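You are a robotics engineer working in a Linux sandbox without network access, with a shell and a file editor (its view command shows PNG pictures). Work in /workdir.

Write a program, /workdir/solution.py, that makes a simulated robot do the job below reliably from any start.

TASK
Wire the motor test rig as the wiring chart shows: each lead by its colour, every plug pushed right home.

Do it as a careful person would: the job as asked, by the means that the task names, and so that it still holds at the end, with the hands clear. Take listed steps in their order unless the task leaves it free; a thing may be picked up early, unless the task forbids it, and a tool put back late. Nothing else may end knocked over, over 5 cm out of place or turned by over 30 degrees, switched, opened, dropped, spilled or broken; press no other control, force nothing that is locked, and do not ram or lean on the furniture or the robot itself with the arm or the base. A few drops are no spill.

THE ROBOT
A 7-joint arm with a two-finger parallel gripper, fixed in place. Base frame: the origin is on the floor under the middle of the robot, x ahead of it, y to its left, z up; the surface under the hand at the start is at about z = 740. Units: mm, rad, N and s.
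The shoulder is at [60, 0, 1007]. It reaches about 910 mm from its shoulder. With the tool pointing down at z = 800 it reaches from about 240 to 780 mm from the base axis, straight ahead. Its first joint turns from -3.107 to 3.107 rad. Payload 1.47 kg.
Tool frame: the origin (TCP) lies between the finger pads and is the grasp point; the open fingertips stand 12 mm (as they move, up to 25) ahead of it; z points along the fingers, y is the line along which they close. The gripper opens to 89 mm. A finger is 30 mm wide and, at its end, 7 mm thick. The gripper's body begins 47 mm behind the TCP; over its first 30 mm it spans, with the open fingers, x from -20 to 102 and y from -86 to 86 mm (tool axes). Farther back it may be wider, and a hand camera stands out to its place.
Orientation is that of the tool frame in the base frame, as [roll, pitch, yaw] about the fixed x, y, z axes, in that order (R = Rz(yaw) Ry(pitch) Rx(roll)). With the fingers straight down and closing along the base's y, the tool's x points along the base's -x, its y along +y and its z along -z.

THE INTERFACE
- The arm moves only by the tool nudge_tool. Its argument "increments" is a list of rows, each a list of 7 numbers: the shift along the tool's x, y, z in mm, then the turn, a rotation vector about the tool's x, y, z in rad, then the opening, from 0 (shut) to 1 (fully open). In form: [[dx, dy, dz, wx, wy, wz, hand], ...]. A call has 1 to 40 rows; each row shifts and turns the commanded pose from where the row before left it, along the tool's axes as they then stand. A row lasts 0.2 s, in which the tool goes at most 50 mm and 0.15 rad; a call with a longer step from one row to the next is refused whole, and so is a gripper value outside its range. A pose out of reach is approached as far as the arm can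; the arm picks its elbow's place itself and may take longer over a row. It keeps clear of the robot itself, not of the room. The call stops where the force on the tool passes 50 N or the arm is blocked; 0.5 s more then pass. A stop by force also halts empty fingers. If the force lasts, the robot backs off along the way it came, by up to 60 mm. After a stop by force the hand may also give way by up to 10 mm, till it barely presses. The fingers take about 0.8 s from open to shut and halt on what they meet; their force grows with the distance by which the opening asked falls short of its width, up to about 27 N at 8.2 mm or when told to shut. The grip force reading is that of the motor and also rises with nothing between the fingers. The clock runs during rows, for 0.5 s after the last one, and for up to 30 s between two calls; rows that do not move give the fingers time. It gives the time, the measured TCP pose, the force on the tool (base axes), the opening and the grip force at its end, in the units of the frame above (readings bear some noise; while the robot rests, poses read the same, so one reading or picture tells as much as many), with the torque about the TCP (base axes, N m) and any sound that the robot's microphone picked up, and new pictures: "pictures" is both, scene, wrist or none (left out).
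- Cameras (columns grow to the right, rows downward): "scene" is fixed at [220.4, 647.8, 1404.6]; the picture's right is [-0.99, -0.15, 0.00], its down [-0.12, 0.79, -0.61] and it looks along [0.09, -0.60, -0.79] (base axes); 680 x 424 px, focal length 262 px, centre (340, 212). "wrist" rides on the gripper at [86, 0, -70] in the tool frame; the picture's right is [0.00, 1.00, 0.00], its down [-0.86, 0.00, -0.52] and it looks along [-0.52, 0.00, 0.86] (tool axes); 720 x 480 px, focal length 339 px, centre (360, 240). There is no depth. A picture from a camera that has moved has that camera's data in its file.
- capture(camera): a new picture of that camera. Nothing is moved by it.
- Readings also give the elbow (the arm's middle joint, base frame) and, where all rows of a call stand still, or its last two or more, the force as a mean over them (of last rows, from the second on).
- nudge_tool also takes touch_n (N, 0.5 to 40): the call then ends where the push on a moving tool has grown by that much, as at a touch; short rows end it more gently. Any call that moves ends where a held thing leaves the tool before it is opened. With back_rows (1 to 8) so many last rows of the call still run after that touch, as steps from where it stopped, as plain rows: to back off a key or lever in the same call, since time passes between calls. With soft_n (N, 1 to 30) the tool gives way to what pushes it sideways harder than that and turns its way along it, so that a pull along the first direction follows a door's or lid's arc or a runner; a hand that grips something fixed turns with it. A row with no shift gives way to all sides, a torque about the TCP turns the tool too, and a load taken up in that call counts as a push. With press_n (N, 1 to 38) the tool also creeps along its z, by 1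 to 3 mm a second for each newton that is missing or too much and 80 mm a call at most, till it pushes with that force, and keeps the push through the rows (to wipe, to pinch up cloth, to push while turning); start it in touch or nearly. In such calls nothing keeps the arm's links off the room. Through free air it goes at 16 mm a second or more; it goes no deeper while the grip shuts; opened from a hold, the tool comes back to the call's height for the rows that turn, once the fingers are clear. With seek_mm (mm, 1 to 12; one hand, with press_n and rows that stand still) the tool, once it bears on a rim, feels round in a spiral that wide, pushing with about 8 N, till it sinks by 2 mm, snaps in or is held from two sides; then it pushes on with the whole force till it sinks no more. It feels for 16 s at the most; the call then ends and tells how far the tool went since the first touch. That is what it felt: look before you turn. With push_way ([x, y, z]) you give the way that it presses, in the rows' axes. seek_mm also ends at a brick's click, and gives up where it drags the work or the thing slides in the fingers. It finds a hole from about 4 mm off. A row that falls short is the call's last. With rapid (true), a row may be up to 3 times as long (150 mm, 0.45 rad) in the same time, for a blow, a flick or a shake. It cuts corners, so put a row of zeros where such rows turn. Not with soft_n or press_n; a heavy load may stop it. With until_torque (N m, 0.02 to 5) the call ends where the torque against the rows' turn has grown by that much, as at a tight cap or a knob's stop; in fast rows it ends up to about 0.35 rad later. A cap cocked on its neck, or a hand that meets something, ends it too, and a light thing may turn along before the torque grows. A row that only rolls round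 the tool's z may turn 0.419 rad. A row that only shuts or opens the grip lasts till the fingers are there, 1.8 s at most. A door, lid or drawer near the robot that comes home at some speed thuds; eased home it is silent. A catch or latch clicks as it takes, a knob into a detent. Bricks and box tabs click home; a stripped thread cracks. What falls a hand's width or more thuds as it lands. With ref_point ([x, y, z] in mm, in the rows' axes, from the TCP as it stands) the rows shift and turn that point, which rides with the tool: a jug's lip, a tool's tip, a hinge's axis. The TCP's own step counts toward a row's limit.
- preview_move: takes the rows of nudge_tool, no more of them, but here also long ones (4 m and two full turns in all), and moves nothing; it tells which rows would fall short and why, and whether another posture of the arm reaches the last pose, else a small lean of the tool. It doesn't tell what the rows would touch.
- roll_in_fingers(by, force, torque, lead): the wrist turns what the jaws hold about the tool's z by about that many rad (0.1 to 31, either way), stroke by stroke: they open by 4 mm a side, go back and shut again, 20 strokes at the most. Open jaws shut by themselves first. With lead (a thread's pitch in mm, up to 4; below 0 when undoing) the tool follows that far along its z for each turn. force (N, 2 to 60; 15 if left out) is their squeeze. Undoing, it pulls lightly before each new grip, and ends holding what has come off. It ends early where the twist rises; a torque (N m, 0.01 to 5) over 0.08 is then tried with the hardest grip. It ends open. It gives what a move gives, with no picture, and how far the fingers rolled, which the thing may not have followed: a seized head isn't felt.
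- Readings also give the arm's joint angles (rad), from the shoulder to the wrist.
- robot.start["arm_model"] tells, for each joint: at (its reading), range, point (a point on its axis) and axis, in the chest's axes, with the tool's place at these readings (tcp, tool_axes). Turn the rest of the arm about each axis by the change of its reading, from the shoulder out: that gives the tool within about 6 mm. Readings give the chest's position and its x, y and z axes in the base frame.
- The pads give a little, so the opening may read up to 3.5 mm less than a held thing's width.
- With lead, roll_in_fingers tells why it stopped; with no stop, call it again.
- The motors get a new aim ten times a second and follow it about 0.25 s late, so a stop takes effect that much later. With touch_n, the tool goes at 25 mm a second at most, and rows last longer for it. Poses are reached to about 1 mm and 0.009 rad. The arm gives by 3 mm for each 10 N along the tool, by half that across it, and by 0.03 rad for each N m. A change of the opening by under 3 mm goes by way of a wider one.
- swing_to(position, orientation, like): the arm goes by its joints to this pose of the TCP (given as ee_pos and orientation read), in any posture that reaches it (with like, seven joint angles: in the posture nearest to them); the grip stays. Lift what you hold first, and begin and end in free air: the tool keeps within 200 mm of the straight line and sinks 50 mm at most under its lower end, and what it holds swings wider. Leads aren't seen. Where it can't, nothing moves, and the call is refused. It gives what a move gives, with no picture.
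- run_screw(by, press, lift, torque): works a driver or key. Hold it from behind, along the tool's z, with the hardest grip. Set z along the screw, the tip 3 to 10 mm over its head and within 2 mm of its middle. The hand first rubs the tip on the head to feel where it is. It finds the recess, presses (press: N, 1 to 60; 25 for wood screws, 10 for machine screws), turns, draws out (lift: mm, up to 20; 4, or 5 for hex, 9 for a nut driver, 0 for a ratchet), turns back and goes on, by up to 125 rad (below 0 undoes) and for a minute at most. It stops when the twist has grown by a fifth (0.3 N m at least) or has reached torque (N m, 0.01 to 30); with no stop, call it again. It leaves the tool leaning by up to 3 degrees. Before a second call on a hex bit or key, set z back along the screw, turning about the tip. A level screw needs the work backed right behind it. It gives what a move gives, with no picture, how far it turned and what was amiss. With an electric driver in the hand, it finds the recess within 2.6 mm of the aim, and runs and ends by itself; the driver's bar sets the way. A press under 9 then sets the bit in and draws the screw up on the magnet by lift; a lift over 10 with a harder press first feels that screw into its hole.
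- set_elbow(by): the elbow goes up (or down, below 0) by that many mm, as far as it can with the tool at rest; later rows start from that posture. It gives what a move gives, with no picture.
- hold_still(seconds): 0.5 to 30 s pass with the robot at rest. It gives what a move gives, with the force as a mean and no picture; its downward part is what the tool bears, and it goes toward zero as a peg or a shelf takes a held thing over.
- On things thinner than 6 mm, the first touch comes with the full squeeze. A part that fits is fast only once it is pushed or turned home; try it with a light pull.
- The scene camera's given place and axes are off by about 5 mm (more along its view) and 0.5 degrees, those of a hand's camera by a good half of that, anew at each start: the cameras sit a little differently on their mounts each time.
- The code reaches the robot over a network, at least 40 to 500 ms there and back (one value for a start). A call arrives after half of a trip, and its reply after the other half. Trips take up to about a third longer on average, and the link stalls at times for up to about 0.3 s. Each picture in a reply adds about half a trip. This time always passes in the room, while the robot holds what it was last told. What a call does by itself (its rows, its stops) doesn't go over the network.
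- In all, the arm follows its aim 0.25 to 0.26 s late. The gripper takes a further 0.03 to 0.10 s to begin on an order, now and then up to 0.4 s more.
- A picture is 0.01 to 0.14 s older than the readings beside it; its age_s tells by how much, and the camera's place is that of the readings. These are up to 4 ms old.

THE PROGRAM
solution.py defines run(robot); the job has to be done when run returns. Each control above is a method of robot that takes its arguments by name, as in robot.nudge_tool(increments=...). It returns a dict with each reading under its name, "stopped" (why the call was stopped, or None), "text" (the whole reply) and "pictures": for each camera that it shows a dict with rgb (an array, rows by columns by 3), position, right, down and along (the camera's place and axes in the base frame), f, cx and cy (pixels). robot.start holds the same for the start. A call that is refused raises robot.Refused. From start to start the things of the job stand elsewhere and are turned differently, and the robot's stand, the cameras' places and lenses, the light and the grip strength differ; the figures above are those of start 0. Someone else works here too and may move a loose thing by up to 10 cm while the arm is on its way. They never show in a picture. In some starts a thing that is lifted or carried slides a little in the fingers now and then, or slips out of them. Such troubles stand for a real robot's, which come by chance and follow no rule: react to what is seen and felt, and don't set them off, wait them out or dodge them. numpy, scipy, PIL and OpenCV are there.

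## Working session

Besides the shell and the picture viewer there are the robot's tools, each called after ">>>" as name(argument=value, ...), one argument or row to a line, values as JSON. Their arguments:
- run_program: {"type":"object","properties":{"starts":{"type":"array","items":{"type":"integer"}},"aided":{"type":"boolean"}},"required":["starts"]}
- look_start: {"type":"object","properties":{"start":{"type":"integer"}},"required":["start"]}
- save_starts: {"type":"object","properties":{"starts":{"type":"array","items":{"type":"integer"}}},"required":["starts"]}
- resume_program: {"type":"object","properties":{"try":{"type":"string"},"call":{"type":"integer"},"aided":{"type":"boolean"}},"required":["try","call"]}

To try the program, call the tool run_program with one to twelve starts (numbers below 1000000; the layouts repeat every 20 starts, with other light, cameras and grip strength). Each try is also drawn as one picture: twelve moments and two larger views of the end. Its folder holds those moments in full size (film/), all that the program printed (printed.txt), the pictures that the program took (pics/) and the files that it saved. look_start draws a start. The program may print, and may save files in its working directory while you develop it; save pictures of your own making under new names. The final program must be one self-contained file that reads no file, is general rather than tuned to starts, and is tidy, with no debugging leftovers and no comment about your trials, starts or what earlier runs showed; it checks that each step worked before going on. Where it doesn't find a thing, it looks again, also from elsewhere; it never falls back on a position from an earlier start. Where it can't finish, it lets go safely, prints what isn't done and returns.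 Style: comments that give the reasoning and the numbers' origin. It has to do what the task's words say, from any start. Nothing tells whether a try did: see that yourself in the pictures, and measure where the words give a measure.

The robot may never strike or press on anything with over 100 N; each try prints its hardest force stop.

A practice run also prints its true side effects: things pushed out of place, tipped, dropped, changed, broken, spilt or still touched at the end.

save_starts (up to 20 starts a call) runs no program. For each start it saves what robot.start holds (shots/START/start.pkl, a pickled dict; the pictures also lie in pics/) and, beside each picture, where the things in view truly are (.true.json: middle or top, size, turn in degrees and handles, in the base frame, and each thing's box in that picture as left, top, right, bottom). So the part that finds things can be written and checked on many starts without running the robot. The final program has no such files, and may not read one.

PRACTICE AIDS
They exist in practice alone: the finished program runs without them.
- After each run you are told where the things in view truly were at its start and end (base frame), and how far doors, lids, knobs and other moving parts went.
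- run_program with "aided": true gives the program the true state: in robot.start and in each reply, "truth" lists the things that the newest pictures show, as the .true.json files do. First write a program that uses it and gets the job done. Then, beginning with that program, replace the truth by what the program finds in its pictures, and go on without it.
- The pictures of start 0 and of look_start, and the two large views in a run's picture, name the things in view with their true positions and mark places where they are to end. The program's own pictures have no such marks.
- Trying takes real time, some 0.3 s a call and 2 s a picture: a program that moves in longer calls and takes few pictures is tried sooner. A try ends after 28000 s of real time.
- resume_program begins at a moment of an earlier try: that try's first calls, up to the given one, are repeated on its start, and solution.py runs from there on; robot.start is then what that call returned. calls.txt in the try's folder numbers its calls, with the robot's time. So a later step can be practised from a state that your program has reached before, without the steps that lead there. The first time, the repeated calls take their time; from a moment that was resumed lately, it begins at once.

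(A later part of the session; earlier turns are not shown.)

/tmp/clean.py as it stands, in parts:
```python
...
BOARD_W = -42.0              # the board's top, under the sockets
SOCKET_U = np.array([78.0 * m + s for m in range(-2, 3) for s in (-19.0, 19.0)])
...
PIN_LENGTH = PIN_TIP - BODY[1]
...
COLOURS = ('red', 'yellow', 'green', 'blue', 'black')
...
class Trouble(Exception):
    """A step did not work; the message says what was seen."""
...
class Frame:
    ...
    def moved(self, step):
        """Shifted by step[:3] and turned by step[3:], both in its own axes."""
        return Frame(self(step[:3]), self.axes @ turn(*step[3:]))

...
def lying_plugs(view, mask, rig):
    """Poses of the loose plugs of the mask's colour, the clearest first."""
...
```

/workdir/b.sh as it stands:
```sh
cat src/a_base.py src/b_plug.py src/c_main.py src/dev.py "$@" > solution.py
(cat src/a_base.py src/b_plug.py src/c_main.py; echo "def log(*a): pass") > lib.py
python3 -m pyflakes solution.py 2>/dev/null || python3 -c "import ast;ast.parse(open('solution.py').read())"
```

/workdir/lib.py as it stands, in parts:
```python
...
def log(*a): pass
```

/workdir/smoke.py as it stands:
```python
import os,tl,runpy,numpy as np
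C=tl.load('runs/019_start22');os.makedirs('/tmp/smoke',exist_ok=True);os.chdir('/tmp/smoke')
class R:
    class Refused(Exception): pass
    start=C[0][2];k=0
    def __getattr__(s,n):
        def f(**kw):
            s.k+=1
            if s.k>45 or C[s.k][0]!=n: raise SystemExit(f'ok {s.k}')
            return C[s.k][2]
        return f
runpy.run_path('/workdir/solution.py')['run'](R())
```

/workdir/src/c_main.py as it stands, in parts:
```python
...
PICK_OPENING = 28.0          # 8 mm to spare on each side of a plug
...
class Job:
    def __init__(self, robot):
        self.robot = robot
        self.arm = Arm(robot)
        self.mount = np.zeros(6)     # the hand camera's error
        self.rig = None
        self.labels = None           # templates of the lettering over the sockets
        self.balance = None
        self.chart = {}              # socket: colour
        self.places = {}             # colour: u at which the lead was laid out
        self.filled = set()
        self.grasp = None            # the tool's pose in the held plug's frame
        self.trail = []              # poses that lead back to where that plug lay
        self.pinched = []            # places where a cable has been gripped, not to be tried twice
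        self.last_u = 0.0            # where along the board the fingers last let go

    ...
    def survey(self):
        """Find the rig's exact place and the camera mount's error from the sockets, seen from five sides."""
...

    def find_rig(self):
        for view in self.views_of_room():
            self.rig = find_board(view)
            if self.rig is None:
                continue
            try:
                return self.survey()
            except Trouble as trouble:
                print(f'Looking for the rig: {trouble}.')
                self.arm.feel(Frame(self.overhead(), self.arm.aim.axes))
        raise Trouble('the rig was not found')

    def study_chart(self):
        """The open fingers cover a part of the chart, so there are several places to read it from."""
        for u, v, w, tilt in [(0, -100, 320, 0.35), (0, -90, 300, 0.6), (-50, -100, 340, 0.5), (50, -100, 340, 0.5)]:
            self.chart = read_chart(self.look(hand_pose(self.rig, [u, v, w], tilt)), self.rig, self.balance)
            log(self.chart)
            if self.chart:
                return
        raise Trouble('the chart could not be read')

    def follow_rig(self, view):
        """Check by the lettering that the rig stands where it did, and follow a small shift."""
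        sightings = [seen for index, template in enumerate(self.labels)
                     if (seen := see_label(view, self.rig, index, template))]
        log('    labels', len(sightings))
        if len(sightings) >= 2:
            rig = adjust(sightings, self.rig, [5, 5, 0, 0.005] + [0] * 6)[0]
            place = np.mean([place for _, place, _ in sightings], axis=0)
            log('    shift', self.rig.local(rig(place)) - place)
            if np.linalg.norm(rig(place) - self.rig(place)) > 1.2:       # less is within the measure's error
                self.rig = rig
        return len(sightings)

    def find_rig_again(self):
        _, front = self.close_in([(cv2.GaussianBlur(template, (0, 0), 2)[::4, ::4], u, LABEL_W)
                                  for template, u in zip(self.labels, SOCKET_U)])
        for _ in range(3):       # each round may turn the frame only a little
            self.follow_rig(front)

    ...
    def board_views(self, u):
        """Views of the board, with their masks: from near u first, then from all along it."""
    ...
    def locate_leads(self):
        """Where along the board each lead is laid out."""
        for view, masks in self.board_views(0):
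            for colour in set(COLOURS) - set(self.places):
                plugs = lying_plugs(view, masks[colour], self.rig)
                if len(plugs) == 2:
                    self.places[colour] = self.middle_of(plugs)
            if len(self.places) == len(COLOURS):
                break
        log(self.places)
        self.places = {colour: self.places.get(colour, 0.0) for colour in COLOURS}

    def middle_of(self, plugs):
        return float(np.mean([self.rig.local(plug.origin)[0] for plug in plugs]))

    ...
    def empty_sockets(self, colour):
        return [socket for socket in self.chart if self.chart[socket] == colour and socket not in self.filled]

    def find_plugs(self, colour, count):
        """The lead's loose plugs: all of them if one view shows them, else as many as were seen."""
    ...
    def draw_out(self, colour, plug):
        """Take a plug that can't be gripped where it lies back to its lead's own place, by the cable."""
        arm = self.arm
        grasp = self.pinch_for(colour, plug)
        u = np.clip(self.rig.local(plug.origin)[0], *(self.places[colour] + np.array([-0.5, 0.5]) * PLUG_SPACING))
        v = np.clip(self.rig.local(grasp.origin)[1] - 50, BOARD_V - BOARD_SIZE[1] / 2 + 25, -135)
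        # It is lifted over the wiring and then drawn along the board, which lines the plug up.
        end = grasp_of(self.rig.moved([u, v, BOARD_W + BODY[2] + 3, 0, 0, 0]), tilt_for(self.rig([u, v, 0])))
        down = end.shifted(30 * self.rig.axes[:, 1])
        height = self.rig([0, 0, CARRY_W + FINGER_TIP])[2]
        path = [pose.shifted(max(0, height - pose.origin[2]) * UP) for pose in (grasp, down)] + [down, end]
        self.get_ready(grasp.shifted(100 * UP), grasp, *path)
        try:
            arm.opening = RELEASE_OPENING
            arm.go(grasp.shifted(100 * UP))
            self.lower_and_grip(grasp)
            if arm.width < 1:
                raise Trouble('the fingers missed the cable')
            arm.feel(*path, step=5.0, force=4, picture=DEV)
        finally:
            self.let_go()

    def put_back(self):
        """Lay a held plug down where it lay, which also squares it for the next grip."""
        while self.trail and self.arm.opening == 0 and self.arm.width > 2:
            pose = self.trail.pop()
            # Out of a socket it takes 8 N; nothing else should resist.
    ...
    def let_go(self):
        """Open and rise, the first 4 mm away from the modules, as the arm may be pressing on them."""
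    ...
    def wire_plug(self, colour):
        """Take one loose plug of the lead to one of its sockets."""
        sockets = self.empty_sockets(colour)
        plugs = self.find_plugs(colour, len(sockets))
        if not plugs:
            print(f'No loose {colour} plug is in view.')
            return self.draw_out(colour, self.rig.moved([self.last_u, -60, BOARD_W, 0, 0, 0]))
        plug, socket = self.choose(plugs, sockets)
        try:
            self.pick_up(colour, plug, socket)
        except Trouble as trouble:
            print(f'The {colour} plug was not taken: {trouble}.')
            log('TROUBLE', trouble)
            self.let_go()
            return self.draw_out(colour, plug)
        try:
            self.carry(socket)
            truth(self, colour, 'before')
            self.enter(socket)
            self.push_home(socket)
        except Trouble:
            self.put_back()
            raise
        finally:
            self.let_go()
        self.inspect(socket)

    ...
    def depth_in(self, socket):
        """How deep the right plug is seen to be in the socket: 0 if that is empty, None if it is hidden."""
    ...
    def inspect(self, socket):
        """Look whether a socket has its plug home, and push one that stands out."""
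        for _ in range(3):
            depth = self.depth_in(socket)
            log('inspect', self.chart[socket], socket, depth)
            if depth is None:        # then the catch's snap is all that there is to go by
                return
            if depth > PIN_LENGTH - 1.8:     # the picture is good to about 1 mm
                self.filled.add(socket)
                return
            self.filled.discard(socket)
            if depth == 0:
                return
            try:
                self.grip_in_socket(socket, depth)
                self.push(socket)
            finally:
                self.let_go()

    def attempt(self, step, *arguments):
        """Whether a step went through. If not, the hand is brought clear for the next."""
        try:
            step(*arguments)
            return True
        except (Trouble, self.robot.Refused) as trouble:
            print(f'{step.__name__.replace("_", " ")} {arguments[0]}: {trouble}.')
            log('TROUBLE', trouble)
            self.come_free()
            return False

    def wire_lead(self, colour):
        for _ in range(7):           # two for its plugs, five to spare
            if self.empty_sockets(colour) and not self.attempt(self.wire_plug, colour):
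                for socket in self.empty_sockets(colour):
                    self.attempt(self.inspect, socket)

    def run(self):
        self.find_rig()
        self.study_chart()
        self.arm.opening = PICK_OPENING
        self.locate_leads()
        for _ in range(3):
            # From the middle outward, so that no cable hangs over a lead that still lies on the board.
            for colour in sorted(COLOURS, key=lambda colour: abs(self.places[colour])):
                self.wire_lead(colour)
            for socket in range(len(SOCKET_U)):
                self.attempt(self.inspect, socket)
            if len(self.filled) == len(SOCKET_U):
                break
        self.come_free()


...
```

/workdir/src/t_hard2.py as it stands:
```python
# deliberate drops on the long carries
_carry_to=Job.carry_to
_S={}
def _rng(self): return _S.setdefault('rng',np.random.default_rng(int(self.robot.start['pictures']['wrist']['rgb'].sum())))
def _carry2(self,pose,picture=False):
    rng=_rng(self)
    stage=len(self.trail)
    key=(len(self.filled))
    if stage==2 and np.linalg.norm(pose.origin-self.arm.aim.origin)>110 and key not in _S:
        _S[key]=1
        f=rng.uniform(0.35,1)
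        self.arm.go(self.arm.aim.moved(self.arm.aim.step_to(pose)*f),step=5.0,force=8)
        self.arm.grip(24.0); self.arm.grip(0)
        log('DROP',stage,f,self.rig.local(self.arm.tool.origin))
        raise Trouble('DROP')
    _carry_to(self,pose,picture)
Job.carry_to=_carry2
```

```bash
cd /workdir && python3 - <<'E'
p='src/c_main.py';s=open(p).read()
def rep(a,b):
    global s
    assert s.count(a)==1,(s.count(a),a)
    s=s.replace(a,b)
rep('''        for _ in range(3):
            depth = self.depth_in(socket)''','''        # The picture is good to about 1 mm, and counts for less once a fresh push has been made.
        for slack in (1.8, 3.0, 3.0):
            depth = self.depth_in(socket)''')
rep("if depth > PIN_LENGTH - 1.8:     # the picture is good to about 1 mm","if depth > PIN_LENGTH - slack:")
rep('''            self.let_go()
            return self.draw_out(colour, plug)
''','''            self.let_go()
            # One that someone has moved meanwhile needs no more than a new try.
            if any(np.linalg.norm(seen.origin - plug.origin) < 15 for seen in self.find_plugs(colour, len(sockets))):
                self.draw_out(colour, plug)
            return
''')
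rep('''            return self.draw_out(colour, self.rig.moved([self.last_u, -60, BOARD_W, 0, 0, 0]))
''','''            self.draw_out(colour, self.rig.moved([self.last_u, -60, BOARD_W, 0, 0, 0]))
            return
''')
rep('''    def find_rig(self):
        for view''','''    def find_rig_and_chart(self):
        for view''')
rep('''                return self.survey()
''','''                self.survey()
                self.study_chart()
                return
''')
rep("print(f'Looking for the rig: {trouble}.')","print(f'Looking at the rig: {trouble}.')")
rep("raise Trouble('the rig was not found')","raise Trouble('the rig and its chart were not made out')")
rep('''        self.find_rig()
        self.study_chart()
        self.arm.opening = PICK_OPENING
        self.locate_leads()
''','''        self.find_rig_and_chart()
        self.arm.opening = PICK_OPENING
        self.attempt('Looking over the leads', self.locate_leads)
''')
rep('''        for view, masks in self.board_views(0):
            for colour in set(COLOURS) - set(self.places):
                plugs = lying_plugs(view, masks[colour], self.rig)
                if len(plugs) == 2:
                    self.places[colour] = self.middle_of(plugs)
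            if len(self.places) == len(COLOURS):
                break
        log(self.places)
        self.places = {colour: self.places.get(colour, 0.0) for colour in COLOURS}
''','''        unseen = list(COLOURS)
        for view, masks in self.board_views(0):
            for colour in tuple(unseen):
                plugs = lying_plugs(view, masks[colour], self.rig)
                if len(plugs) == 2:
                    self.places[colour] = self.middle_of(plugs)
                    unseen.remove(colour)
            if not unseen:
                break
        log(self.places)
''')
rep("        self.places = {}             # colour: u at which the lead was laid out\n","        self.places = dict.fromkeys(COLOURS, 0.0)    # u at which each lead was seen laid out\n")
rep("def attempt(self, step, *arguments):","def attempt(self, what, step, *arguments):")
rep('''print(f'{step.__name__.replace("_", " ")} {arguments[0]}: {trouble}.')''',"print(f'{what}: {trouble}.')")
rep('''    def wire_lead(self, colour):
        for _ in range(7):           # two for its plugs, five to spare
            if self.empty_sockets(colour) and not self.attempt(self.wire_plug, colour):
                for socket in self.empty_sockets(colour):
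                    self.attempt(self.inspect, socket)
''','''    def inspect_all(self, sockets):
        for socket in sockets:
            self.attempt(f'Checking socket {socket + 1}', self.inspect, socket)

    def wire_lead(self, colour):
        for _ in range(7):           # two for its plugs, five to spare
            if self.empty_sockets(colour) and not self.attempt(f'Wiring the {colour} lead', self.wire_plug, colour):
                self.inspect_all(self.empty_sockets(colour))
''')
rep('''            for socket in range(len(SOCKET_U)):
                self.attempt(self.inspect, socket)
''','''            self.inspect_all(range(len(SOCKET_U)))
''')
# study_chart before its first use, for reading order
a=s.index('    def study_chart');b=s.index('    def follow_rig');blk=s[a:b];s=s[:a]+s[b:]
s=s.replace('    def find_rig_and_chart',blk+'    def find_rig_and_chart',1)
open(p,'w').write(s)
E
python3 final.py /tmp/clean.py; sed -n '/def pinch_for/,/def put_back/p' /tmp/clean.py; grep -n -i "trial\|start [0-9]\|earlier\|runs\b\|debug\|open(" /tmp/clean.py
```

```text
1257 lines
    def pinch_for(self, colour, plug):
        """The tool's pose for pinching the cable as near behind a plug as there is room."""
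        u = np.clip(self.rig.local(plug.origin)[0], -250, 250)
        looks = []
        for side, v, w, lean in [(-70, -100, 150, 0), (-50, -140, 130, 0.25), (50, -140, 130, 0.25),
                                 (70, -100, 150, 0), (0, -70, 170, 0)]:
            view = self.look(hand_pose(self.rig, [u + side, v, w], max(lean, tilt_for(self.rig([u + side, v, 0])))))
            looks.append((view, self.masks(view)))
        spots = [self.rig @ spot for spot in cable_spots(lead_points(looks, self.rig, u), colour)]
        for spot in sorted(spots, key=lambda spot: np.linalg.norm(spot.origin - plug([0, -40, 10]))):
            # The hand faces the modules, or the plug where the cable runs along the row.
            if spot.axes[:, 1] @ (self.rig.axes[:, 1] + 0.6 * plug.axes[:, 1]) < 0:
                spot = spot.moved([0, 0, 0, 0, 0, np.pi])
            # As for a plug, but with the fingertips 6 mm under the cable, or 0.5 mm over the board.
            sink = min(2, self.rig.local(spot.origin)[2] - BOARD_W - 4.7)
            grasp = grasp_of(spot.moved([0, 5, -sink, 0, 0, 0]), tilt_for(spot.origin))
            tried = any(np.linalg.norm(spot.origin - point) < 15 for point in self.pinched)
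            if self.hand_fits(grasp) and not tried:
                self.pinched.append(spot.origin)
                return grasp
        raise Trouble('no free stretch of the cable was seen')

    def draw_out(self, colour, plug):
        """Take a plug that can't be gripped where it lies back to its lead's own place, by the cable."""
        arm = self.arm
        grasp = self.pinch_for(colour, plug)
        u = np.clip(self.rig.local(plug.origin)[0], *(self.places[colour] + np.array([-0.5, 0.5]) * PLUG_SPACING))
        v = np.clip(self.rig.local(grasp.origin)[1] - 50, BOARD_V - BOARD_SIZE[1] / 2 + 25, -135)
        # It is lifted over the wiring and then drawn along the board, which lines the plug up.
        end = grasp_of(self.rig.moved([u, v, BOARD_W + BODY[2] + 3, 0, 0, 0]), tilt_for(self.rig([u, v, 0])))
        down = end.shifted(30 * self.rig.axes[:, 1])
        height = self.rig([0, 0, CARRY_W + FINGER_TIP])[2]
        path = [pose.shifted(max(0, height - pose.origin[2]) * UP) for pose in (grasp, down)] + [down, end]
        self.get_ready(grasp.shifted(100 * UP), grasp, *path)
        try:
            arm.opening = RELEASE_OPENING
            arm.go(grasp.shifted(100 * UP))
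            self.lower_and_grip(grasp)
            if arm.width < 1:
                raise Trouble('the fingers missed the cable')
            arm.feel(*path, step=5.0, force=4)
        finally:
            self.let_go()

    def put_back(self):
559:    """Where the outline truly runs: the sharpest step out of the plug's colour near each point."""
1007:            # The hand faces the modules, or the plug where the cable runs along the row.
```

```bash
cd /workdir && sh b.sh src/t_hard2.py src/t_move.py && python3 smoke.py
```

```text
ok 46
```

>>> run_program(
  starts=[1,4,8,11,14,19],
  aided=true,
)

```text
start 1: the program ran to its end; ended at 1280 s after 459 calls; force stops 0; side effects: none; picture: runs/025_start1/film.png
truly, at the start (base frame, mm): red test lead middle [135.0, 434.0, 755.0]; red test plug middle [179.0, 525.0, 758.0], turned -45.0 degrees; red test plug middle [225.0, 480.0, 758.0], turned -45.0 degrees; yellow test lead middle [38.0, 528.0, 755.0]; yellow test plug middle [83.0, 620.0, 758.0], turned -45.0 degrees; yellow test plug middle [129.0, 575.0, 758.0], turned -45.0 degrees; green test lead middle [327.0, 244.0, 755.0]; green test plug middle [372.0, 336.0, 758.0], turned -45.0 degrees; green test plug middle [418.0, 291.0, 758.0], turned -45.0 degrees; blue test lead middle [424.0, 150.0, 755.0]; blue test plug middle [468.0, 241.0, 758.0], turned -45.0 degrees; blue test plug middle [514.0, 196.0, 758.0], turned -45.0 degrees; black test lead middle [231.0, 339.0, 755.0]; black test plug middle [276.0, 430.0, 758.0], turned -45.0 degrees; black test plug middle [321.0, 385.0, 758.0], turned -45.0 degrees
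truly, at the end (base frame, mm): red test lead middle [193.0, 467.0, 773.0]; red test plug middle [243.0, 548.0, 794.0], turned -45.0 degrees; red test plug middle [272.0, 519.0, 794.0], turned -44.0 degrees; yellow test lead middle [215.0, 461.0, 787.0]; yellow test plug middle [327.0, 465.0, 794.0], turned -45.0 degrees; yellow test plug middle [216.0, 574.0, 794.0], turned -44.0 degrees; green test lead middle [331.0, 331.0, 775.0]; green test plug middle [355.0, 438.0, 794.0], turned -44.0 degrees; green test plug middle [439.0, 355.0, 794.0], turned -45.0 degrees; blue test lead middle [375.0, 302.0, 780.0]; blue test plug middle [465.0, 328.0, 794.0], turned -45.0 degrees; blue test plug middle [410.0, 383.0, 794.0], turned -44.0 degrees; black test lead middle [276.0, 385.0, 773.0]; black test plug middle [299.0, 493.0, 794.0], turned -44.0 degrees; black test plug middle [383.0, 410.0, 794.0], turned -45.0 degrees; motor test rig middle [297.0, 407.0, 801.0], turned -45.0 degrees
Wiring the yellow lead: DROP.
The yellow plug was not taken: the plug lies too near the modules.
Wiring the blue lead: DROP.
Wiring the blue lead: DROP.
The blue plug was not taken: the plug lies too near the modules.
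The blue plug was not taken: the plug lies too near the modules.
All ten plugs are home.

start 4: the program ran to its end; ended at 1634 s after 560 calls; force stops 0; side effects: none; picture: runs/025_start4/film.png
truly, at the start (base frame, mm): red test lead middle [252.0, 461.0, 755.0]; red test plug middle [298.0, 552.0, 758.0], turned -46.0 degrees; red test plug middle [343.0, 506.0, 758.0], turned -46.0 degrees; yellow test lead middle [157.0, 558.0, 755.0]; yellow test plug middle [204.0, 648.0, 758.0], turned -46.0 degrees; yellow test plug middle [249.0, 602.0, 758.0], turned -46.0 degrees; green test lead middle [441.0, 268.0, 755.0]; green test plug middle [487.0, 359.0, 758.0], turned -46.0 degrees; green test plug middle [532.0, 313.0, 758.0], turned -46.0 degrees; blue test lead middle [536.0, 172.0, 755.0]; blue test plug middle [582.0, 263.0, 758.0], turned -46.0 degrees; blue test plug middle [627.0, 217.0, 758.0], turned -46.0 degrees; black test lead middle [346.0, 365.0, 755.0]; black test plug middle [393.0, 455.0, 758.0], turned -46.0 degrees; black test plug middle [438.0, 410.0, 758.0], turned -46.0 degrees; motor test rig middle [413.0, 431.0, 801.0], turned -46.0 degrees
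truly, at the end (base frame, mm): red test lead middle [311.0, 494.0, 773.0]; red test plug middle [363.0, 573.0, 794.0], turned -46.0 degrees; red test plug middle [391.0, 545.0, 794.0], turned -46.0 degrees; yellow test lead middle [335.0, 486.0, 784.0]; yellow test plug middle [446.0, 489.0, 794.0], turned -46.0 degrees; yellow test plug middle [336.0, 600.0, 794.0], turned -45.0 degrees; green test lead middle [447.0, 355.0, 773.0]; green test plug middle [472.0, 462.0, 794.0], turned -45.0 degrees; green test plug middle [555.0, 378.0, 794.0], turned -46.0 degrees; blue test lead middle [492.0, 327.0, 776.0]; blue test plug middle [582.0, 351.0, 794.0], turned -46.0 degrees; blue test plug middle [527.0, 406.0, 794.0], turned -46.0 degrees; black test lead middle [393.0, 411.0, 773.0]; black test plug middle [418.0, 518.0, 794.0], turned -45.0 degrees; black test plug middle [500.0, 433.0, 794.0], turned -46.0 degrees; motor test rig middle [414.0, 431.0, 801.0], turned -46.0 degrees
Wiring the black lead: the pin did not go into the socket.
Wiring the yellow lead: DROP.
Wiring the yellow lead: DROP.
The yellow plug was not taken: the plug lies too near the modules.
The yellow plug was not taken: the plug lies too near the modules.
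Wiring the blue lead: the plug did not go home.
Wiring the blue lead: DROP.
The blue plug was not taken: the plug lies too near the modules.
The blue plug was not taken: the plug lies too near the modules.
The blue plug was not taken: the plug lies too near the modules.
The blue plug was not taken: the plug lies too near the modules.
All ten plugs are home.

start 8: the program ran to its end; ended at 1108 s after 419 calls; force stops 0; side effects: none; picture: runs/025_start8/film.png
truly, at the start (base frame, mm): red test lead middle [281.0, 496.0, 755.0]; red test plug middle [327.0, 587.0, 758.0], turned -45.0 degrees; red test plug middle [372.0, 541.0, 758.0], turned -45.0 degrees; yellow test lead middle [186.0, 592.0, 755.0]; yellow test plug middle [232.0, 683.0, 758.0], turned -45.0 degrees; yellow test plug middle [278.0, 637.0, 758.0], turned -45.0 degrees; green test lead middle [471.0, 304.0, 755.0]; green test plug middle [517.0, 395.0, 758.0], turned -45.0 degrees; green test plug middle [562.0, 349.0, 758.0], turned -45.0 degrees; blue test lead middle [566.0, 208.0, 755.0]; blue test plug middle [612.0, 299.0, 758.0], turned -45.0 degrees; blue test plug middle [657.0, 253.0, 758.0], turned -45.0 degrees; black test lead middle [376.0, 400.0, 755.0]; black test plug middle [422.0, 491.0, 758.0], turned -45.0 degrees; black test plug middle [467.0, 445.0, 758.0], turned -45.0 degrees
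truly, at the end (base frame, mm): red test lead middle [340.0, 528.0, 773.0]; red test plug middle [392.0, 609.0, 794.0], turned -45.0 degrees; red test plug middle [420.0, 580.0, 794.0], turned -45.0 degrees; yellow test lead middle [363.0, 522.0, 790.0]; yellow test plug middle [475.0, 525.0, 794.0], turned -46.0 degrees; yellow test plug middle [365.0, 635.0, 794.0], turned -45.0 degrees; green test lead middle [476.0, 390.0, 775.0]; green test plug middle [502.0, 498.0, 794.0], turned -45.0 degrees; green test plug middle [584.0, 414.0, 794.0], turned -46.0 degrees; blue test lead middle [520.0, 364.0, 777.0]; blue test plug middle [611.0, 387.0, 794.0], turned -45.0 degrees; blue test plug middle [556.0, 442.0, 794.0], turned -45.0 degrees; black test lead middle [422.0, 446.0, 773.0]; black test plug middle [447.0, 553.0, 794.0], turned -45.0 degrees; black test plug middle [530.0, 469.0, 794.0], turned -45.0 degrees; motor test rig middle [443.0, 467.0, 801.0], turned -45.0 degrees
Wiring the yellow lead: DROP.
The yellow plug was not taken: the plug lies too near the modules.
The yellow plug was not taken: the plug lies too near the modules.
Wiring the blue lead: DROP.
The blue plug was not taken: the plug lies too near the modules.
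All ten plugs are home.

start 11: the program ran to its end; ended at 1150 s after 387 calls; force stops 0; side effects: none; picture: runs/025_start11/film.png
truly, at the start (base frame, mm): red test lead middle [256.0, 460.0, 755.0]; red test plug middle [301.0, 552.0, 758.0], turned -45.0 degrees; red test plug middle [346.0, 506.0, 758.0], turned -45.0 degrees; yellow test lead middle [160.0, 556.0, 755.0]; yellow test plug middle [206.0, 647.0, 758.0], turned -45.0 degrees; yellow test plug middle [251.0, 602.0, 758.0], turned -45.0 degrees; green test lead middle [446.0, 270.0, 755.0]; green test plug middle [492.0, 361.0, 758.0], turned -45.0 degrees; green test plug middle [537.0, 315.0, 758.0], turned -45.0 degrees; blue test lead middle [542.0, 174.0, 755.0]; blue test plug middle [588.0, 265.0, 758.0], turned -45.0 degrees; blue test plug middle [633.0, 220.0, 758.0], turned -45.0 degrees; black test lead middle [351.0, 365.0, 755.0]; black test plug middle [397.0, 456.0, 758.0], turned -45.0 degrees; black test plug middle [442.0, 411.0, 758.0], turned -45.0 degrees
truly, at the end (base frame, mm): red test lead middle [314.0, 493.0, 773.0]; red test plug middle [365.0, 574.0, 794.0], turned -45.0 degrees; red test plug middle [394.0, 545.0, 794.0], turned -45.0 degrees; yellow test lead middle [338.0, 487.0, 786.0]; yellow test plug middle [449.0, 490.0, 794.0], turned -45.0 degrees; yellow test plug middle [339.0, 600.0, 794.0], turned -45.0 degrees; green test lead middle [451.0, 356.0, 774.0]; green test plug middle [476.0, 463.0, 794.0], turned -45.0 degrees; green test plug middle [559.0, 380.0, 794.0], turned -45.0 degrees; blue test lead middle [497.0, 327.0, 778.0]; blue test plug middle [586.0, 353.0, 794.0], turned -45.0 degrees; blue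 test plug middle [531.0, 408.0, 794.0], turned -45.0 degrees; black test lead middle [397.0, 411.0, 773.0]; black test plug middle [421.0, 518.0, 794.0], turned -45.0 degrees; black test plug middle [504.0, 435.0, 794.0], turned -45.0 degrees; motor test rig middle [418.0, 432.0, 801.0], turned -45.0 degrees
Wiring the yellow lead: DROP.
The yellow plug was not taken: the plug lies too near the modules.
Wiring the blue lead: DROP.
Wiring the blue lead: DROP.
All ten plugs are home.

start 14: the program ran to its end; ended at 1045 s after 387 calls; force stops 0; side effects: none; picture: runs/025_start14/film.png
truly, at the start (base frame, mm): red test lead middle [150.0, 425.0, 755.0]; red test plug middle [195.0, 516.0, 758.0], turned -45.0 degrees; red test plug middle [240.0, 471.0, 758.0], turned -45.0 degrees; yellow test lead middle [54.0, 521.0, 755.0]; yellow test plug middle [100.0, 612.0, 758.0], turned -45.0 degrees; yellow test plug middle [145.0, 566.0, 758.0], turned -45.0 degrees; green test lead middle [340.0, 234.0, 755.0]; green test plug middle [386.0, 325.0, 758.0], turned -45.0 degrees; green test plug middle [431.0, 280.0, 758.0], turned -45.0 degrees; blue test lead middle [436.0, 139.0, 755.0]; blue test plug middle [482.0, 230.0, 758.0], turned -45.0 degrees; blue test plug middle [527.0, 185.0, 758.0], turned -45.0 degrees; black test lead middle [245.0, 330.0, 755.0]; black test plug middle [291.0, 421.0, 758.0], turned -45.0 degrees; black test plug middle [336.0, 375.0, 758.0], turned -45.0 degrees; motor test rig middle [311.0, 396.0, 801.0], turned -45.0 degrees
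truly, at the end (base frame, mm): red test lead middle [208.0, 458.0, 773.0]; red test plug middle [259.0, 538.0, 794.0], turned -45.0 degrees; red test plug middle [288.0, 510.0, 794.0], turned -45.0 degrees; yellow test lead middle [231.0, 451.0, 787.0]; yellow test plug middle [343.0, 455.0, 794.0], turned -45.0 degrees; yellow test plug middle [232.0, 565.0, 794.0], turned -45.0 degrees; green test lead middle [345.0, 320.0, 774.0]; green test plug middle [370.0, 428.0, 794.0], turned -45.0 degrees; green test plug middle [453.0, 344.0, 794.0], turned -45.0 degrees; blue test lead middle [390.0, 294.0, 776.0]; blue test plug middle [480.0, 318.0, 794.0], turned -45.0 degrees; blue test plug middle [425.0, 373.0, 794.0], turned -45.0 degrees; black test lead middle [291.0, 376.0, 773.0]; black test plug middle [314.0, 483.0, 794.0], turned -45.0 degrees; black test plug middle [398.0, 399.0, 794.0], turned -45.0 degrees; motor test rig middle [312.0, 397.0, 801.0], turned -45.0 degrees
Wiring the blue lead: DROP.
The blue plug was not taken: the plug lies too near the modules.
Wiring the yellow lead: DROP.
Wiring the yellow lead: DROP.
All ten plugs are home.

start 19: the program ran to its end; ended at 1239 s after 459 calls; force stops 0; side effects: none; picture: runs/025_start19/film.png
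truly, at the start (base frame, mm): red test lead middle [220.0, 425.0, 755.0]; red test plug middle [266.0, 516.0, 758.0], turned -45.0 degrees; red test plug middle [311.0, 471.0, 758.0], turned -45.0 degrees; yellow test lead middle [125.0, 521.0, 755.0]; yellow test plug middle [170.0, 612.0, 758.0], turned -45.0 degrees; yellow test plug middle [216.0, 566.0, 758.0], turned -45.0 degrees; green test lead middle [411.0, 234.0, 755.0]; green test plug middle [457.0, 325.0, 758.0], turned -45.0 degrees; green test plug middle [502.0, 280.0, 758.0], turned -45.0 degrees; blue test lead middle [507.0, 139.0, 755.0]; blue test plug middle [552.0, 230.0, 758.0], turned -45.0 degrees; blue test plug middle [597.0, 185.0, 758.0], turned -45.0 degrees; black test lead middle [315.0, 330.0, 755.0]; black test plug middle [361.0, 421.0, 758.0], turned -45.0 degrees; black test plug middle [407.0, 375.0, 758.0], turned -45.0 degrees; motor test rig middle [382.0, 396.0, 801.0], turned -45.0 degrees
truly, at the end (base frame, mm): red test lead middle [278.0, 458.0, 774.0]; red test plug middle [330.0, 538.0, 794.0], turned -45.0 degrees; red test plug middle [358.0, 510.0, 794.0], turned -45.0 degrees; yellow test lead middle [322.0, 447.0, 789.0]; yellow test plug middle [413.0, 455.0, 794.0], turned -45.0 degrees; yellow test plug middle [303.0, 565.0, 794.0], turned -45.0 degrees; green test lead middle [416.0, 320.0, 774.0]; green test plug middle [440.0, 428.0, 794.0], turned -45.0 degrees; green test plug middle [524.0, 344.0, 794.0], turned -45.0 degrees; blue test lead middle [461.0, 293.0, 777.0]; blue test plug middle [551.0, 317.0, 794.0], turned -45.0 degrees; blue test plug middle [496.0, 372.0, 794.0], turned -45.0 degrees; black test lead middle [353.0, 389.0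, 772.0]; black test plug middle [385.0, 483.0, 794.0], turned -45.0 degrees; black test plug middle [468.0, 399.0, 794.0], turned -45.0 degrees; motor test rig middle [382.0, 397.0, 801.0], turned -45.0 degrees
truly, parts that move: light switch rocker turns from -7 (shut) to 7 (open) degrees: 7 at the start, 7 to 7 on the way, 7 at the end
Wiring the yellow lead: DROP.
The yellow plug was not taken: a cable is in the way of the fingers.
The yellow plug was not taken: a cable is in the way of the fingers.
Wiring the blue lead: DROP.
Wiring the blue lead: DROP.
The blue plug was not taken: the plug lies too near the modules.
All ten plugs are home.
```

```bash
cd /workdir && python3 final.py && python3 smoke.py; wc -l solution.py; grep -n -i -E "truth|DEV|t_hard|inject|open\(|start 0|trial|runs/" solution.py | head -20
```

```text
1257 lines
1257 solution.pyok 46
```

```bash
cd /workdir && sed -n 1,420p solution.py
```

```text
"""Wire the motor test rig as its chart shows.

The board is found in the scene picture, the sockets and the chart with the hand
camera. Then each plug is looked for, picked up, checked in the fingers, pushed
home and checked again.

Rig frame: origin in the middle of the socket row, u to the right along the row,
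v into the modules' fronts, w up. Plug frame: origin in the middle of the plug's
body, y along the pin, z up when it lies flat. Units: mm, rad, N.
"""
from itertools import islice, product

import cv2
import numpy as np
from scipy.ndimage import gaussian_filter1d, map_coordinates
from scipy.optimize import least_squares
from scipy.spatial.transform import Rotation

# The robot, from its description.
SHOULDER = np.array([60.0, 0.0, 1007.0])
FULL_OPENING = 89.0
TABLE_Z = 740.0
FINGER_HALF_WIDTH = 15.0
FINGER_TIP = 25.3            # ahead of the TCP when nearly shut (25 by the description)

# The rig's make, measured in hand-camera pictures.
BOARD_SIZE = (720.0, 320.0)
BOARD_THICKNESS = 12.0
BOARD_V = -75.0              # the board's middle, before the modules' fronts
BOARD_W = -42.0              # the board's top, under the sockets
SOCKET_U = np.array([78.0 * m + s for m in range(-2, 3) for s in (-19.0, 19.0)])
MODULES_U, MODULES_TOP = 195.0, 68.0     # the row's half length; its height with the knobs
SOCKET_RADIUS = 7.0          # of the dark disc round each hole
LABEL_W = 22.0               # the middle of the lettering over each socket
LABEL_HALF_SIZE = (16.0, 14.0)
CHART_V, CHART_W = 148.0, 127.0   # about where the chart's row of dots stands
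CHART_LEAN = 0.25
CHART_PITCH = 40.0           # from dot to dot

# A plug's make, measured likewise.
BODY = np.array([6.0, 14.0, 6.0])   # half sizes
BODY_ROUNDING = 1.5
PIN_TIP = 28.0               # from the body's middle
PIN_LENGTH = PIN_TIP - BODY[1]
BOOT_LENGTH = 10.0
CABLE_WIDTH = 4.0
PLUG_SPACING = 64.0          # between the two ends of a lead as it is laid out

COLOURS = ('red', 'yellow', 'green', 'blue', 'black')
UP = np.array([0.0, 0.0, 1.0])


class Trouble(Exception):
    """A step did not work; the message says what was seen."""


class Caught(Exception):
    """The hand is held fast, so the job cannot go on."""


def turn(x=0.0, y=0.0, z=0.0):
    return Rotation.from_rotvec([x, y, z]).as_matrix()


def wrap(angle):
    return (angle + np.pi) % (2 * np.pi) - np.pi


class Frame:
    """A pose in the base frame. Calling it takes its own points to the base frame."""

    def __init__(self, origin, axes):
        self.origin = np.array(origin, float)
        self.axes = np.array(axes, float)

    def __call__(self, points):
        return self.origin + np.asarray(points, float) @ self.axes.T

    def __matmul__(self, inner):
        return Frame(self(inner.origin), self.axes @ inner.axes)

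    def local(self, points):
        return (np.asarray(points, float) - self.origin) @ self.axes

    def inverse(self):
        return Frame(-self.origin @ self.axes, self.axes.T)

    def moved(self, step):
        """Shifted by step[:3] and turned by step[3:], both in its own axes."""
        return Frame(self(step[:3]), self.axes @ turn(*step[3:]))

    def step_to(self, goal):
        """The step that moved() needs to get there."""
        spin = Rotation.from_matrix(self.axes.T @ goal.axes).as_rotvec()
        return np.concatenate([self.local(goal.origin), spin])

    def shifted(self, by):
        return Frame(self.origin + by, self.axes)

    @property
    def heading(self):
        """The turn about the vertical that takes the base's y to this frame's y."""
        return np.arctan2(-self.axes[0, 1], self.axes[1, 1])


def level(origin, heading):
    return Frame(origin, turn(z=heading))


def hand_pose(frame, point, tilt=0.0, yaw=0.0):
    """The tool at a point of the frame, fingers down and leaning by tilt toward the
    frame's y, the camera on the near side."""
    down = np.array([[0.0, -1.0, 0.0], [-1.0, 0.0, 0.0], [0.0, 0.0, -1.0]])
    return frame @ Frame(point, turn(z=yaw) @ turn(x=tilt) @ down)


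def bearing(point):
    """The direction from the shoulder to the point, seen from above."""
    return np.arctan2(point[1] - SHOULDER[1], point[0] - SHOULDER[0])


def outward_pose(point, tilt=0.0, yaw=0.0):
    """The tool at a base point, facing away from the shoulder but for yaw."""
    return hand_pose(level(point, bearing(point) - np.pi / 2), [0, 0, 0], tilt, yaw)


# ---------------------------------------------------------------- pictures

class View:
    """A picture and the camera's pose, corrected by the error of its mount."""

    def __init__(self, picture, mount=np.zeros(6)):
        self.rgb = picture['rgb'].astype(np.float32)
        self.grey = self.rgb.mean(axis=2)
        self.focal = picture['f']
        self.centre = np.array([picture['cx'], picture['cy']]) - 0.5
        self.given = Frame(picture['position'], np.column_stack(
            [picture['right'], picture['down'], picture['along']]))
        self.camera = self.given.moved(mount)

    def project(self, points, camera=None):
        local = (camera or self.camera).local(points)
        return local[..., :2] / np.maximum(local[..., 2:], 1e-3) * self.focal + self.centre

    def scale(self, point):
        """Pixels per mm at that point."""
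        return self.focal / self.camera.local(point)[..., 2]

    def shows(self, points, margin=3):
        pixels = self.project(points)
        size = np.array(self.grey.shape[::-1])
        return np.all((pixels >= margin) & (pixels < size - 1 - margin), axis=-1)

    def covered(self, points):
        """The pixels behind the convex body with these corners."""
        mask = np.zeros(self.grey.shape, np.uint8)
        pixels = np.clip(np.round(self.project(points)), -9999, 9999).astype(np.int32)
        return cv2.fillConvexPoly(mask, cv2.convexHull(pixels), 1) > 0

    def sample(self, image, grid):
        """The image's values at a grid of base points; zero outside the picture."""
        pixels = np.clip(self.project(grid), -9, 9999).astype(np.float32)
        return cv2.remap(image, pixels[..., 0], pixels[..., 1], cv2.INTER_LINEAR)


def lattice(xs, ys, zs):
    return np.array(list(product(xs, ys, zs)), float)


def plane_grid(frame, xs, ys, second_axis):
    """Base points of a grid along the frame's x and one other of its axes."""
    return (frame.origin + xs[None, :, None] * frame.axes[:, 0]
            + ys[:, None, None] * frame.axes[:, second_axis])


def pick(image, pixels):
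    return map_coordinates(image, [pixels[..., 1], pixels[..., 0]], order=1, mode='nearest')


def find_board(view, near=None):
    """Rough rig frame from the pale board on the darker table, or None.

    With near, only frames like that one count, and its height is kept.
    """
    red, green, blue = np.moveaxis(view.rgb, 2, 0)
    # The board has about twice the green-minus-blue of the table; the cap keeps
    # yellow things from counting for more than the board does. Its red is 1.3 times
    # its green, which a colour cast may bring down to 1; green things have far less.
    wood = np.clip(green - blue, 0, 70) * (red > 0.8 * green)
    layers = np.dstack([wood, np.ones_like(wood)])
    cell = 8.0
    across, ahead = np.arange(-1100, 1100, cell), np.arange(-50, 1150, cell)

    def box(image, grow):
        size = tuple(int((s + 2 * grow) / cell) | 1 for s in BOARD_SIZE)
        return cv2.boxFilter(image, -1, size, normalize=False, borderType=cv2.BORDER_CONSTANT)

    def mean(sums):
        return sums[..., 0] / np.maximum(sums[..., 1], 1)

    best, found = 6.0, None      # a board in plain view scores over 11
    middle = near([0, BOARD_V, BOARD_W]) if near else [0, 0, TABLE_Z + BOARD_THICKNESS]
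    for heading in np.radians(np.arange(-180, 180, 2.0)):
        if near and abs(wrap(heading - near.heading)) > 0.5:
            continue
        grid = plane_grid(level([0, 0, middle[2]], heading), across, ahead, 1)
        top = view.sample(layers, grid)
        whole = box(top, 0)
        rim, round_it = whole - box(top, -32), box(top, 32) - whole
        seen = np.maximum(whole[..., 1], 0) * cell ** 2 / np.prod(BOARD_SIZE)
        score = (np.minimum(mean(whole), mean(rim)) - mean(round_it)) * np.sqrt(seen)
        # The rig stands within reach and faces the robot.
        score[(np.hypot(grid[..., 0], grid[..., 1]) > 950) | (ahead[:, None] < 200)] = 0
        if near:
            score[np.linalg.norm(grid - middle, axis=2) > 200] = 0
        at = np.unravel_index(score.argmax(), score.shape)
        if score[at] > best:
            best, found = score[at], level(level(grid[at], heading)([0, -BOARD_V, -BOARD_W]), heading)
    return found


def socket_template(step):
    """A socket: black hole, bright rim, dark disc, on a pale front."""
    span = np.arange(-9.5, 9.5 + step / 2, step)
    radius = np.hypot(*np.meshgrid(span, span))
    look = np.select([radius < 2.2, radius < 3.0, radius < SOCKET_RADIUS], [-0.3, 0.4, 0.0], 1.0)
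    return cv2.GaussianBlur(look.astype(np.float32), (0, 0), 0.6 / step)


def align_front(view, rig, marks):
    """Search round a rough rig frame for the one at which the marks match best.

    A mark is (template at 1 mm a pixel, u, w). Returns the frame and the mean match.
    """
    us, ws = np.arange(-260.0, 261.0), np.arange(-45.0, 61.0)
    shifts = np.arange(-45.0, 46.0)
    best = (-1.0, rig)
    for dv in np.arange(-42.0, 43.0, 3.0):
        for dyaw in np.radians(np.arange(-8.0, 8.1, 1.0)):
            frame = rig.moved([0, dv, 0, 0, 0, dyaw])
            front = view.sample(view.grey, plane_grid(frame, us, ws, 2))
            total = np.zeros((7, len(shifts)))
            for template, u, w in marks:
                rows, cols = template.shape
                top = int(round(w - ws[0])) - rows // 2 - 3
                left = int(round(u - us[0] + shifts[0])) - cols // 2
                total += cv2.matchTemplate(front[top:top + rows + 6, left:left + cols + len(shifts) - 1],
                                           template, cv2.TM_CCOEFF_NORMED)
            row, col = np.unravel_index(total.argmax(), total.shape)
            score = total[row, col] / len(marks) - 0.005 * abs(row - 3)
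            if score > best[0]:
                best = (score, frame.moved([shifts[col], 0, 0, 0, 0, 0]))
    return best[1], best[0]


def see_socket(view, rig, index):
    """(view, place on the rig, pixel) of an empty socket's disc, or None if it isn't in plain view."""
    step = 0.25
    frame = rig.moved([SOCKET_U[index], 0, 0, 0, 0, 0])
    span = np.arange(-15.5, 15.6, step)      # the template's 9.5 and 6 to search in
    if not view.shows(frame([[-9, 0, -9], [9, 0, -9], [-9, 0, 9], [9, 0, 9]])).all():
        return None
    front = view.sample(view.grey, plane_grid(frame, span, span, 2))
    match = cv2.matchTemplate(front, socket_template(step), cv2.TM_CCOEFF_NORMED)
    if match.max() < 0.75:
        return None
    centre = np.array(np.unravel_index(match.argmax(), match.shape)[::-1]) + 9.5 / step
    # Fit a circle to the disc's edge, found along 32 spokes.
    angles = np.arange(32) * np.pi / 16
    spokes = np.column_stack([np.cos(angles), np.sin(angles)])
    radii = np.arange(SOCKET_RADIUS - 2.2, SOCKET_RADIUS + 2.2, step / 2) / step
    for _ in range(2):
        rise = np.diff(pick(front, centre + spokes[:, None] * radii[:, None]), axis=1)
        weight = np.maximum(rise, 1e-3) ** 2
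        edge = weight @ (radii[1:] - 0.25) / weight.sum(axis=1)
        terms = np.column_stack([spokes, np.ones(32)])
        circle = np.linalg.lstsq(terms, edge, rcond=None)[0]
        centre = centre + circle[:2]
    if np.std(edge - terms @ circle) * step > 0.3 or abs(circle[2] * step - SOCKET_RADIUS) > 0.6:
        return None
    u, w = span[0] + centre * step
    return view, [SOCKET_U[index], 0, 0], view.project(frame([u, 0, w]))


def label_picture(view, rig, index, step, margin=0.0):
    """The lettering over a socket, seen squarely."""
    frame = rig.moved([SOCKET_U[index], 0, LABEL_W, 0, 0, 0])
    us, ws = (np.arange(-half - margin, half + margin + step / 2, step) for half in LABEL_HALF_SIZE)
    return view.sample(view.grey, plane_grid(frame, us, ws, 2))


def see_label(view, rig, index, template):
    """Like see_socket, for the lettering, which no plug hides. The template has 4 pixels a mm."""
    step, search = 0.25, 5.0
    match = cv2.matchTemplate(label_picture(view, rig, index, step, search), template, cv2.TM_CCOEFF_NORMED)
    w, u = np.array(np.unravel_index(match.argmax(), match.shape)) * step - search
    if match.max() < 0.8 or max(abs(u), abs(w)) >= search:
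        return None
    place = np.array([SOCKET_U[index], 0, LABEL_W])
    return view, place, view.project(rig(place + [u, 0, w]))


def adjust(sightings, rig, freedom):
    """The rig frame and the camera mount's error that explain the sightings, and the misfit in pixels.

    freedom says how far these may be off: the rig's u, v, w and heading, and the mount's six numbers.
    """
    def frame_of(x):
        return rig.moved([x[0], x[1], x[2], 0, 0, x[3]])

    def misfit(scaled):
        x = scaled * freedom
        frame = frame_of(x)
        errors = [view.project(frame(place), view.camera.moved(x[4:])) - pixel
                  for view, place, pixel in sightings]
        return np.concatenate(errors + [0.2 * scaled])       # a sighting is good to 0.2 px

    fit = least_squares(misfit, np.zeros(10), loss='soft_l1', f_scale=0.3, x_scale='jac')
    x = fit.x * freedom
    return frame_of(x), x[4:], np.sqrt(np.mean(fit.fun[:-10] ** 2))


# ---------------------------------------------------------------- the arm

class Arm:
    """Moves given as poses in the base frame. tool is the measured pose, aim the commanded one."""

    def __init__(self, robot):
        self.robot = robot
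        self.opening = FULL_OPENING
        self.heard = ''
        self.note(robot.start)
        self.aim = self.tool

    def note(self, reply):
        self.reply = reply
        self.tool = Frame(reply['ee_pos'], Rotation.from_euler('xyz', reply['orientation']).as_matrix())
        self.width = reply['gripper_width']
        self.force = np.array(reply.get('mean force', reply['contact_force']), float)
        self.heard += str(reply.get('heard', ''))

    @property
    def side(self):
        return 1 if self.reply['joint angles'][6] < 0 else -1

    def rows(self, goals, step, turn_step=0.12):
        """Rows of at most step mm that lead from the aim straight through the poses."""
        rows = []
        for start, goal in zip([self.aim, *goals], goals):
            way, spin = np.split(start.step_to(goal), 2)
            count = int(max(1, np.ceil(np.linalg.norm(way) / step), np.ceil(np.linalg.norm(spin) / turn_step)))
            rows += [[*(way / count @ turn(*(spin * i / count))), *(spin / count)] for i in range(count)]
        return rows

    def increments(self, rows):
        return [[*map(float, row), self.opening / FULL_OPENING] for row in rows]

    def send(self, rows, picture=False, **options):
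        """Run the rows and two of rest, 40 to a call. Returns why they ended early, or None."""
        rows = rows + [np.zeros(6)] * 2
        for first in range(0, len(rows), 40):
            batch = rows[first:first + 40]
            if picture and first + 40 >= len(rows):
                options['pictures'] = 'wrist'
            self.note(self.robot.nudge_tool(increments=self.increments(batch), **options))
            if self.reply['stopped'] or 'out of reach' in self.reply['text']:
                self.aim = self.tool
                return self.reply['stopped'] or 'a pose was out of reach'
            for row in batch:
                self.aim = self.aim.moved(row)
        return None

    def feel(self, *goals, step=10.0, force=6.0, picture=False):
        """Pass through the poses, unless something resists by that force. Returns why not, or None.

        The arm could drag or lift the whole rig by a cable without reaching its own
        force limit, so every move is made this way.
        """
        return self.send(self.rows(goals, step), picture, touch_n=force)

    def go(self, *goals, **options):
        """Like feel, where nothing should be in the way."""
        ended = self.feel(*goals, **options)
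        if ended:
            raise Trouble(ended)
        # In free air a gap between aim and tool is half chance (about 0.5 mm) and half an
        # error in the aim's book-keeping since the last stop. A wide gap is all error.
        gap = self.aim.step_to(self.tool)
        self.aim = self.aim.moved(gap * (1.0 if np.linalg.norm(gap[:3]) > 2 else 0.4))
        if np.linalg.norm(gap[:3]) > 10 or np.linalg.norm(gap[3:]) > 0.06:
            raise Trouble('the arm fell short of a pose')

    def grip(self, opening, picture=False):
        self.opening = opening
        return self.send([np.zeros(6)], picture)

    def reaches(self, *goals):
        """Whether the arm can pass through the poses as it stands, with 0.1 rad of roll to spare."""
        goals = [goal.moved([0, 0, 0, 0, 0, -0.1 * self.side]) for goal in goals]
        reply = self.robot.preview_move(increments=self.increments(self.rows(goals, 150.0, 0.5)[:40]))
        return 'fall short' not in reply['text']

    def swing(self, goal, side):
        """Go to the pose with the elbow out to one side (+1 right, -1 left, 0 up).

        With the camera toward the robot, joint 7 stands near its end at +-pi. An elbow
        to the right gives it room at -pi, one to the left at +pi.
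        """
        for out in (side, 0.6 * side, 0.2 * side):
            like = [bearing(goal.origin) - 0.9 * out, 0.55, 1.1 * out, 1.6, -0.5 * out, 1.4, -2.7 * side]
            try:
                self.note(self.robot.swing_to(
                    position=goal.origin.tolist(),
                    orientation=Rotation.from_matrix(goal.axes).as_euler('xyz').tolist(),
                    like=[float(angle) for angle in like]))
                break
            except self.robot.Refused:
                continue
        else:
            raise Trouble('the arm found no way to another posture')
```

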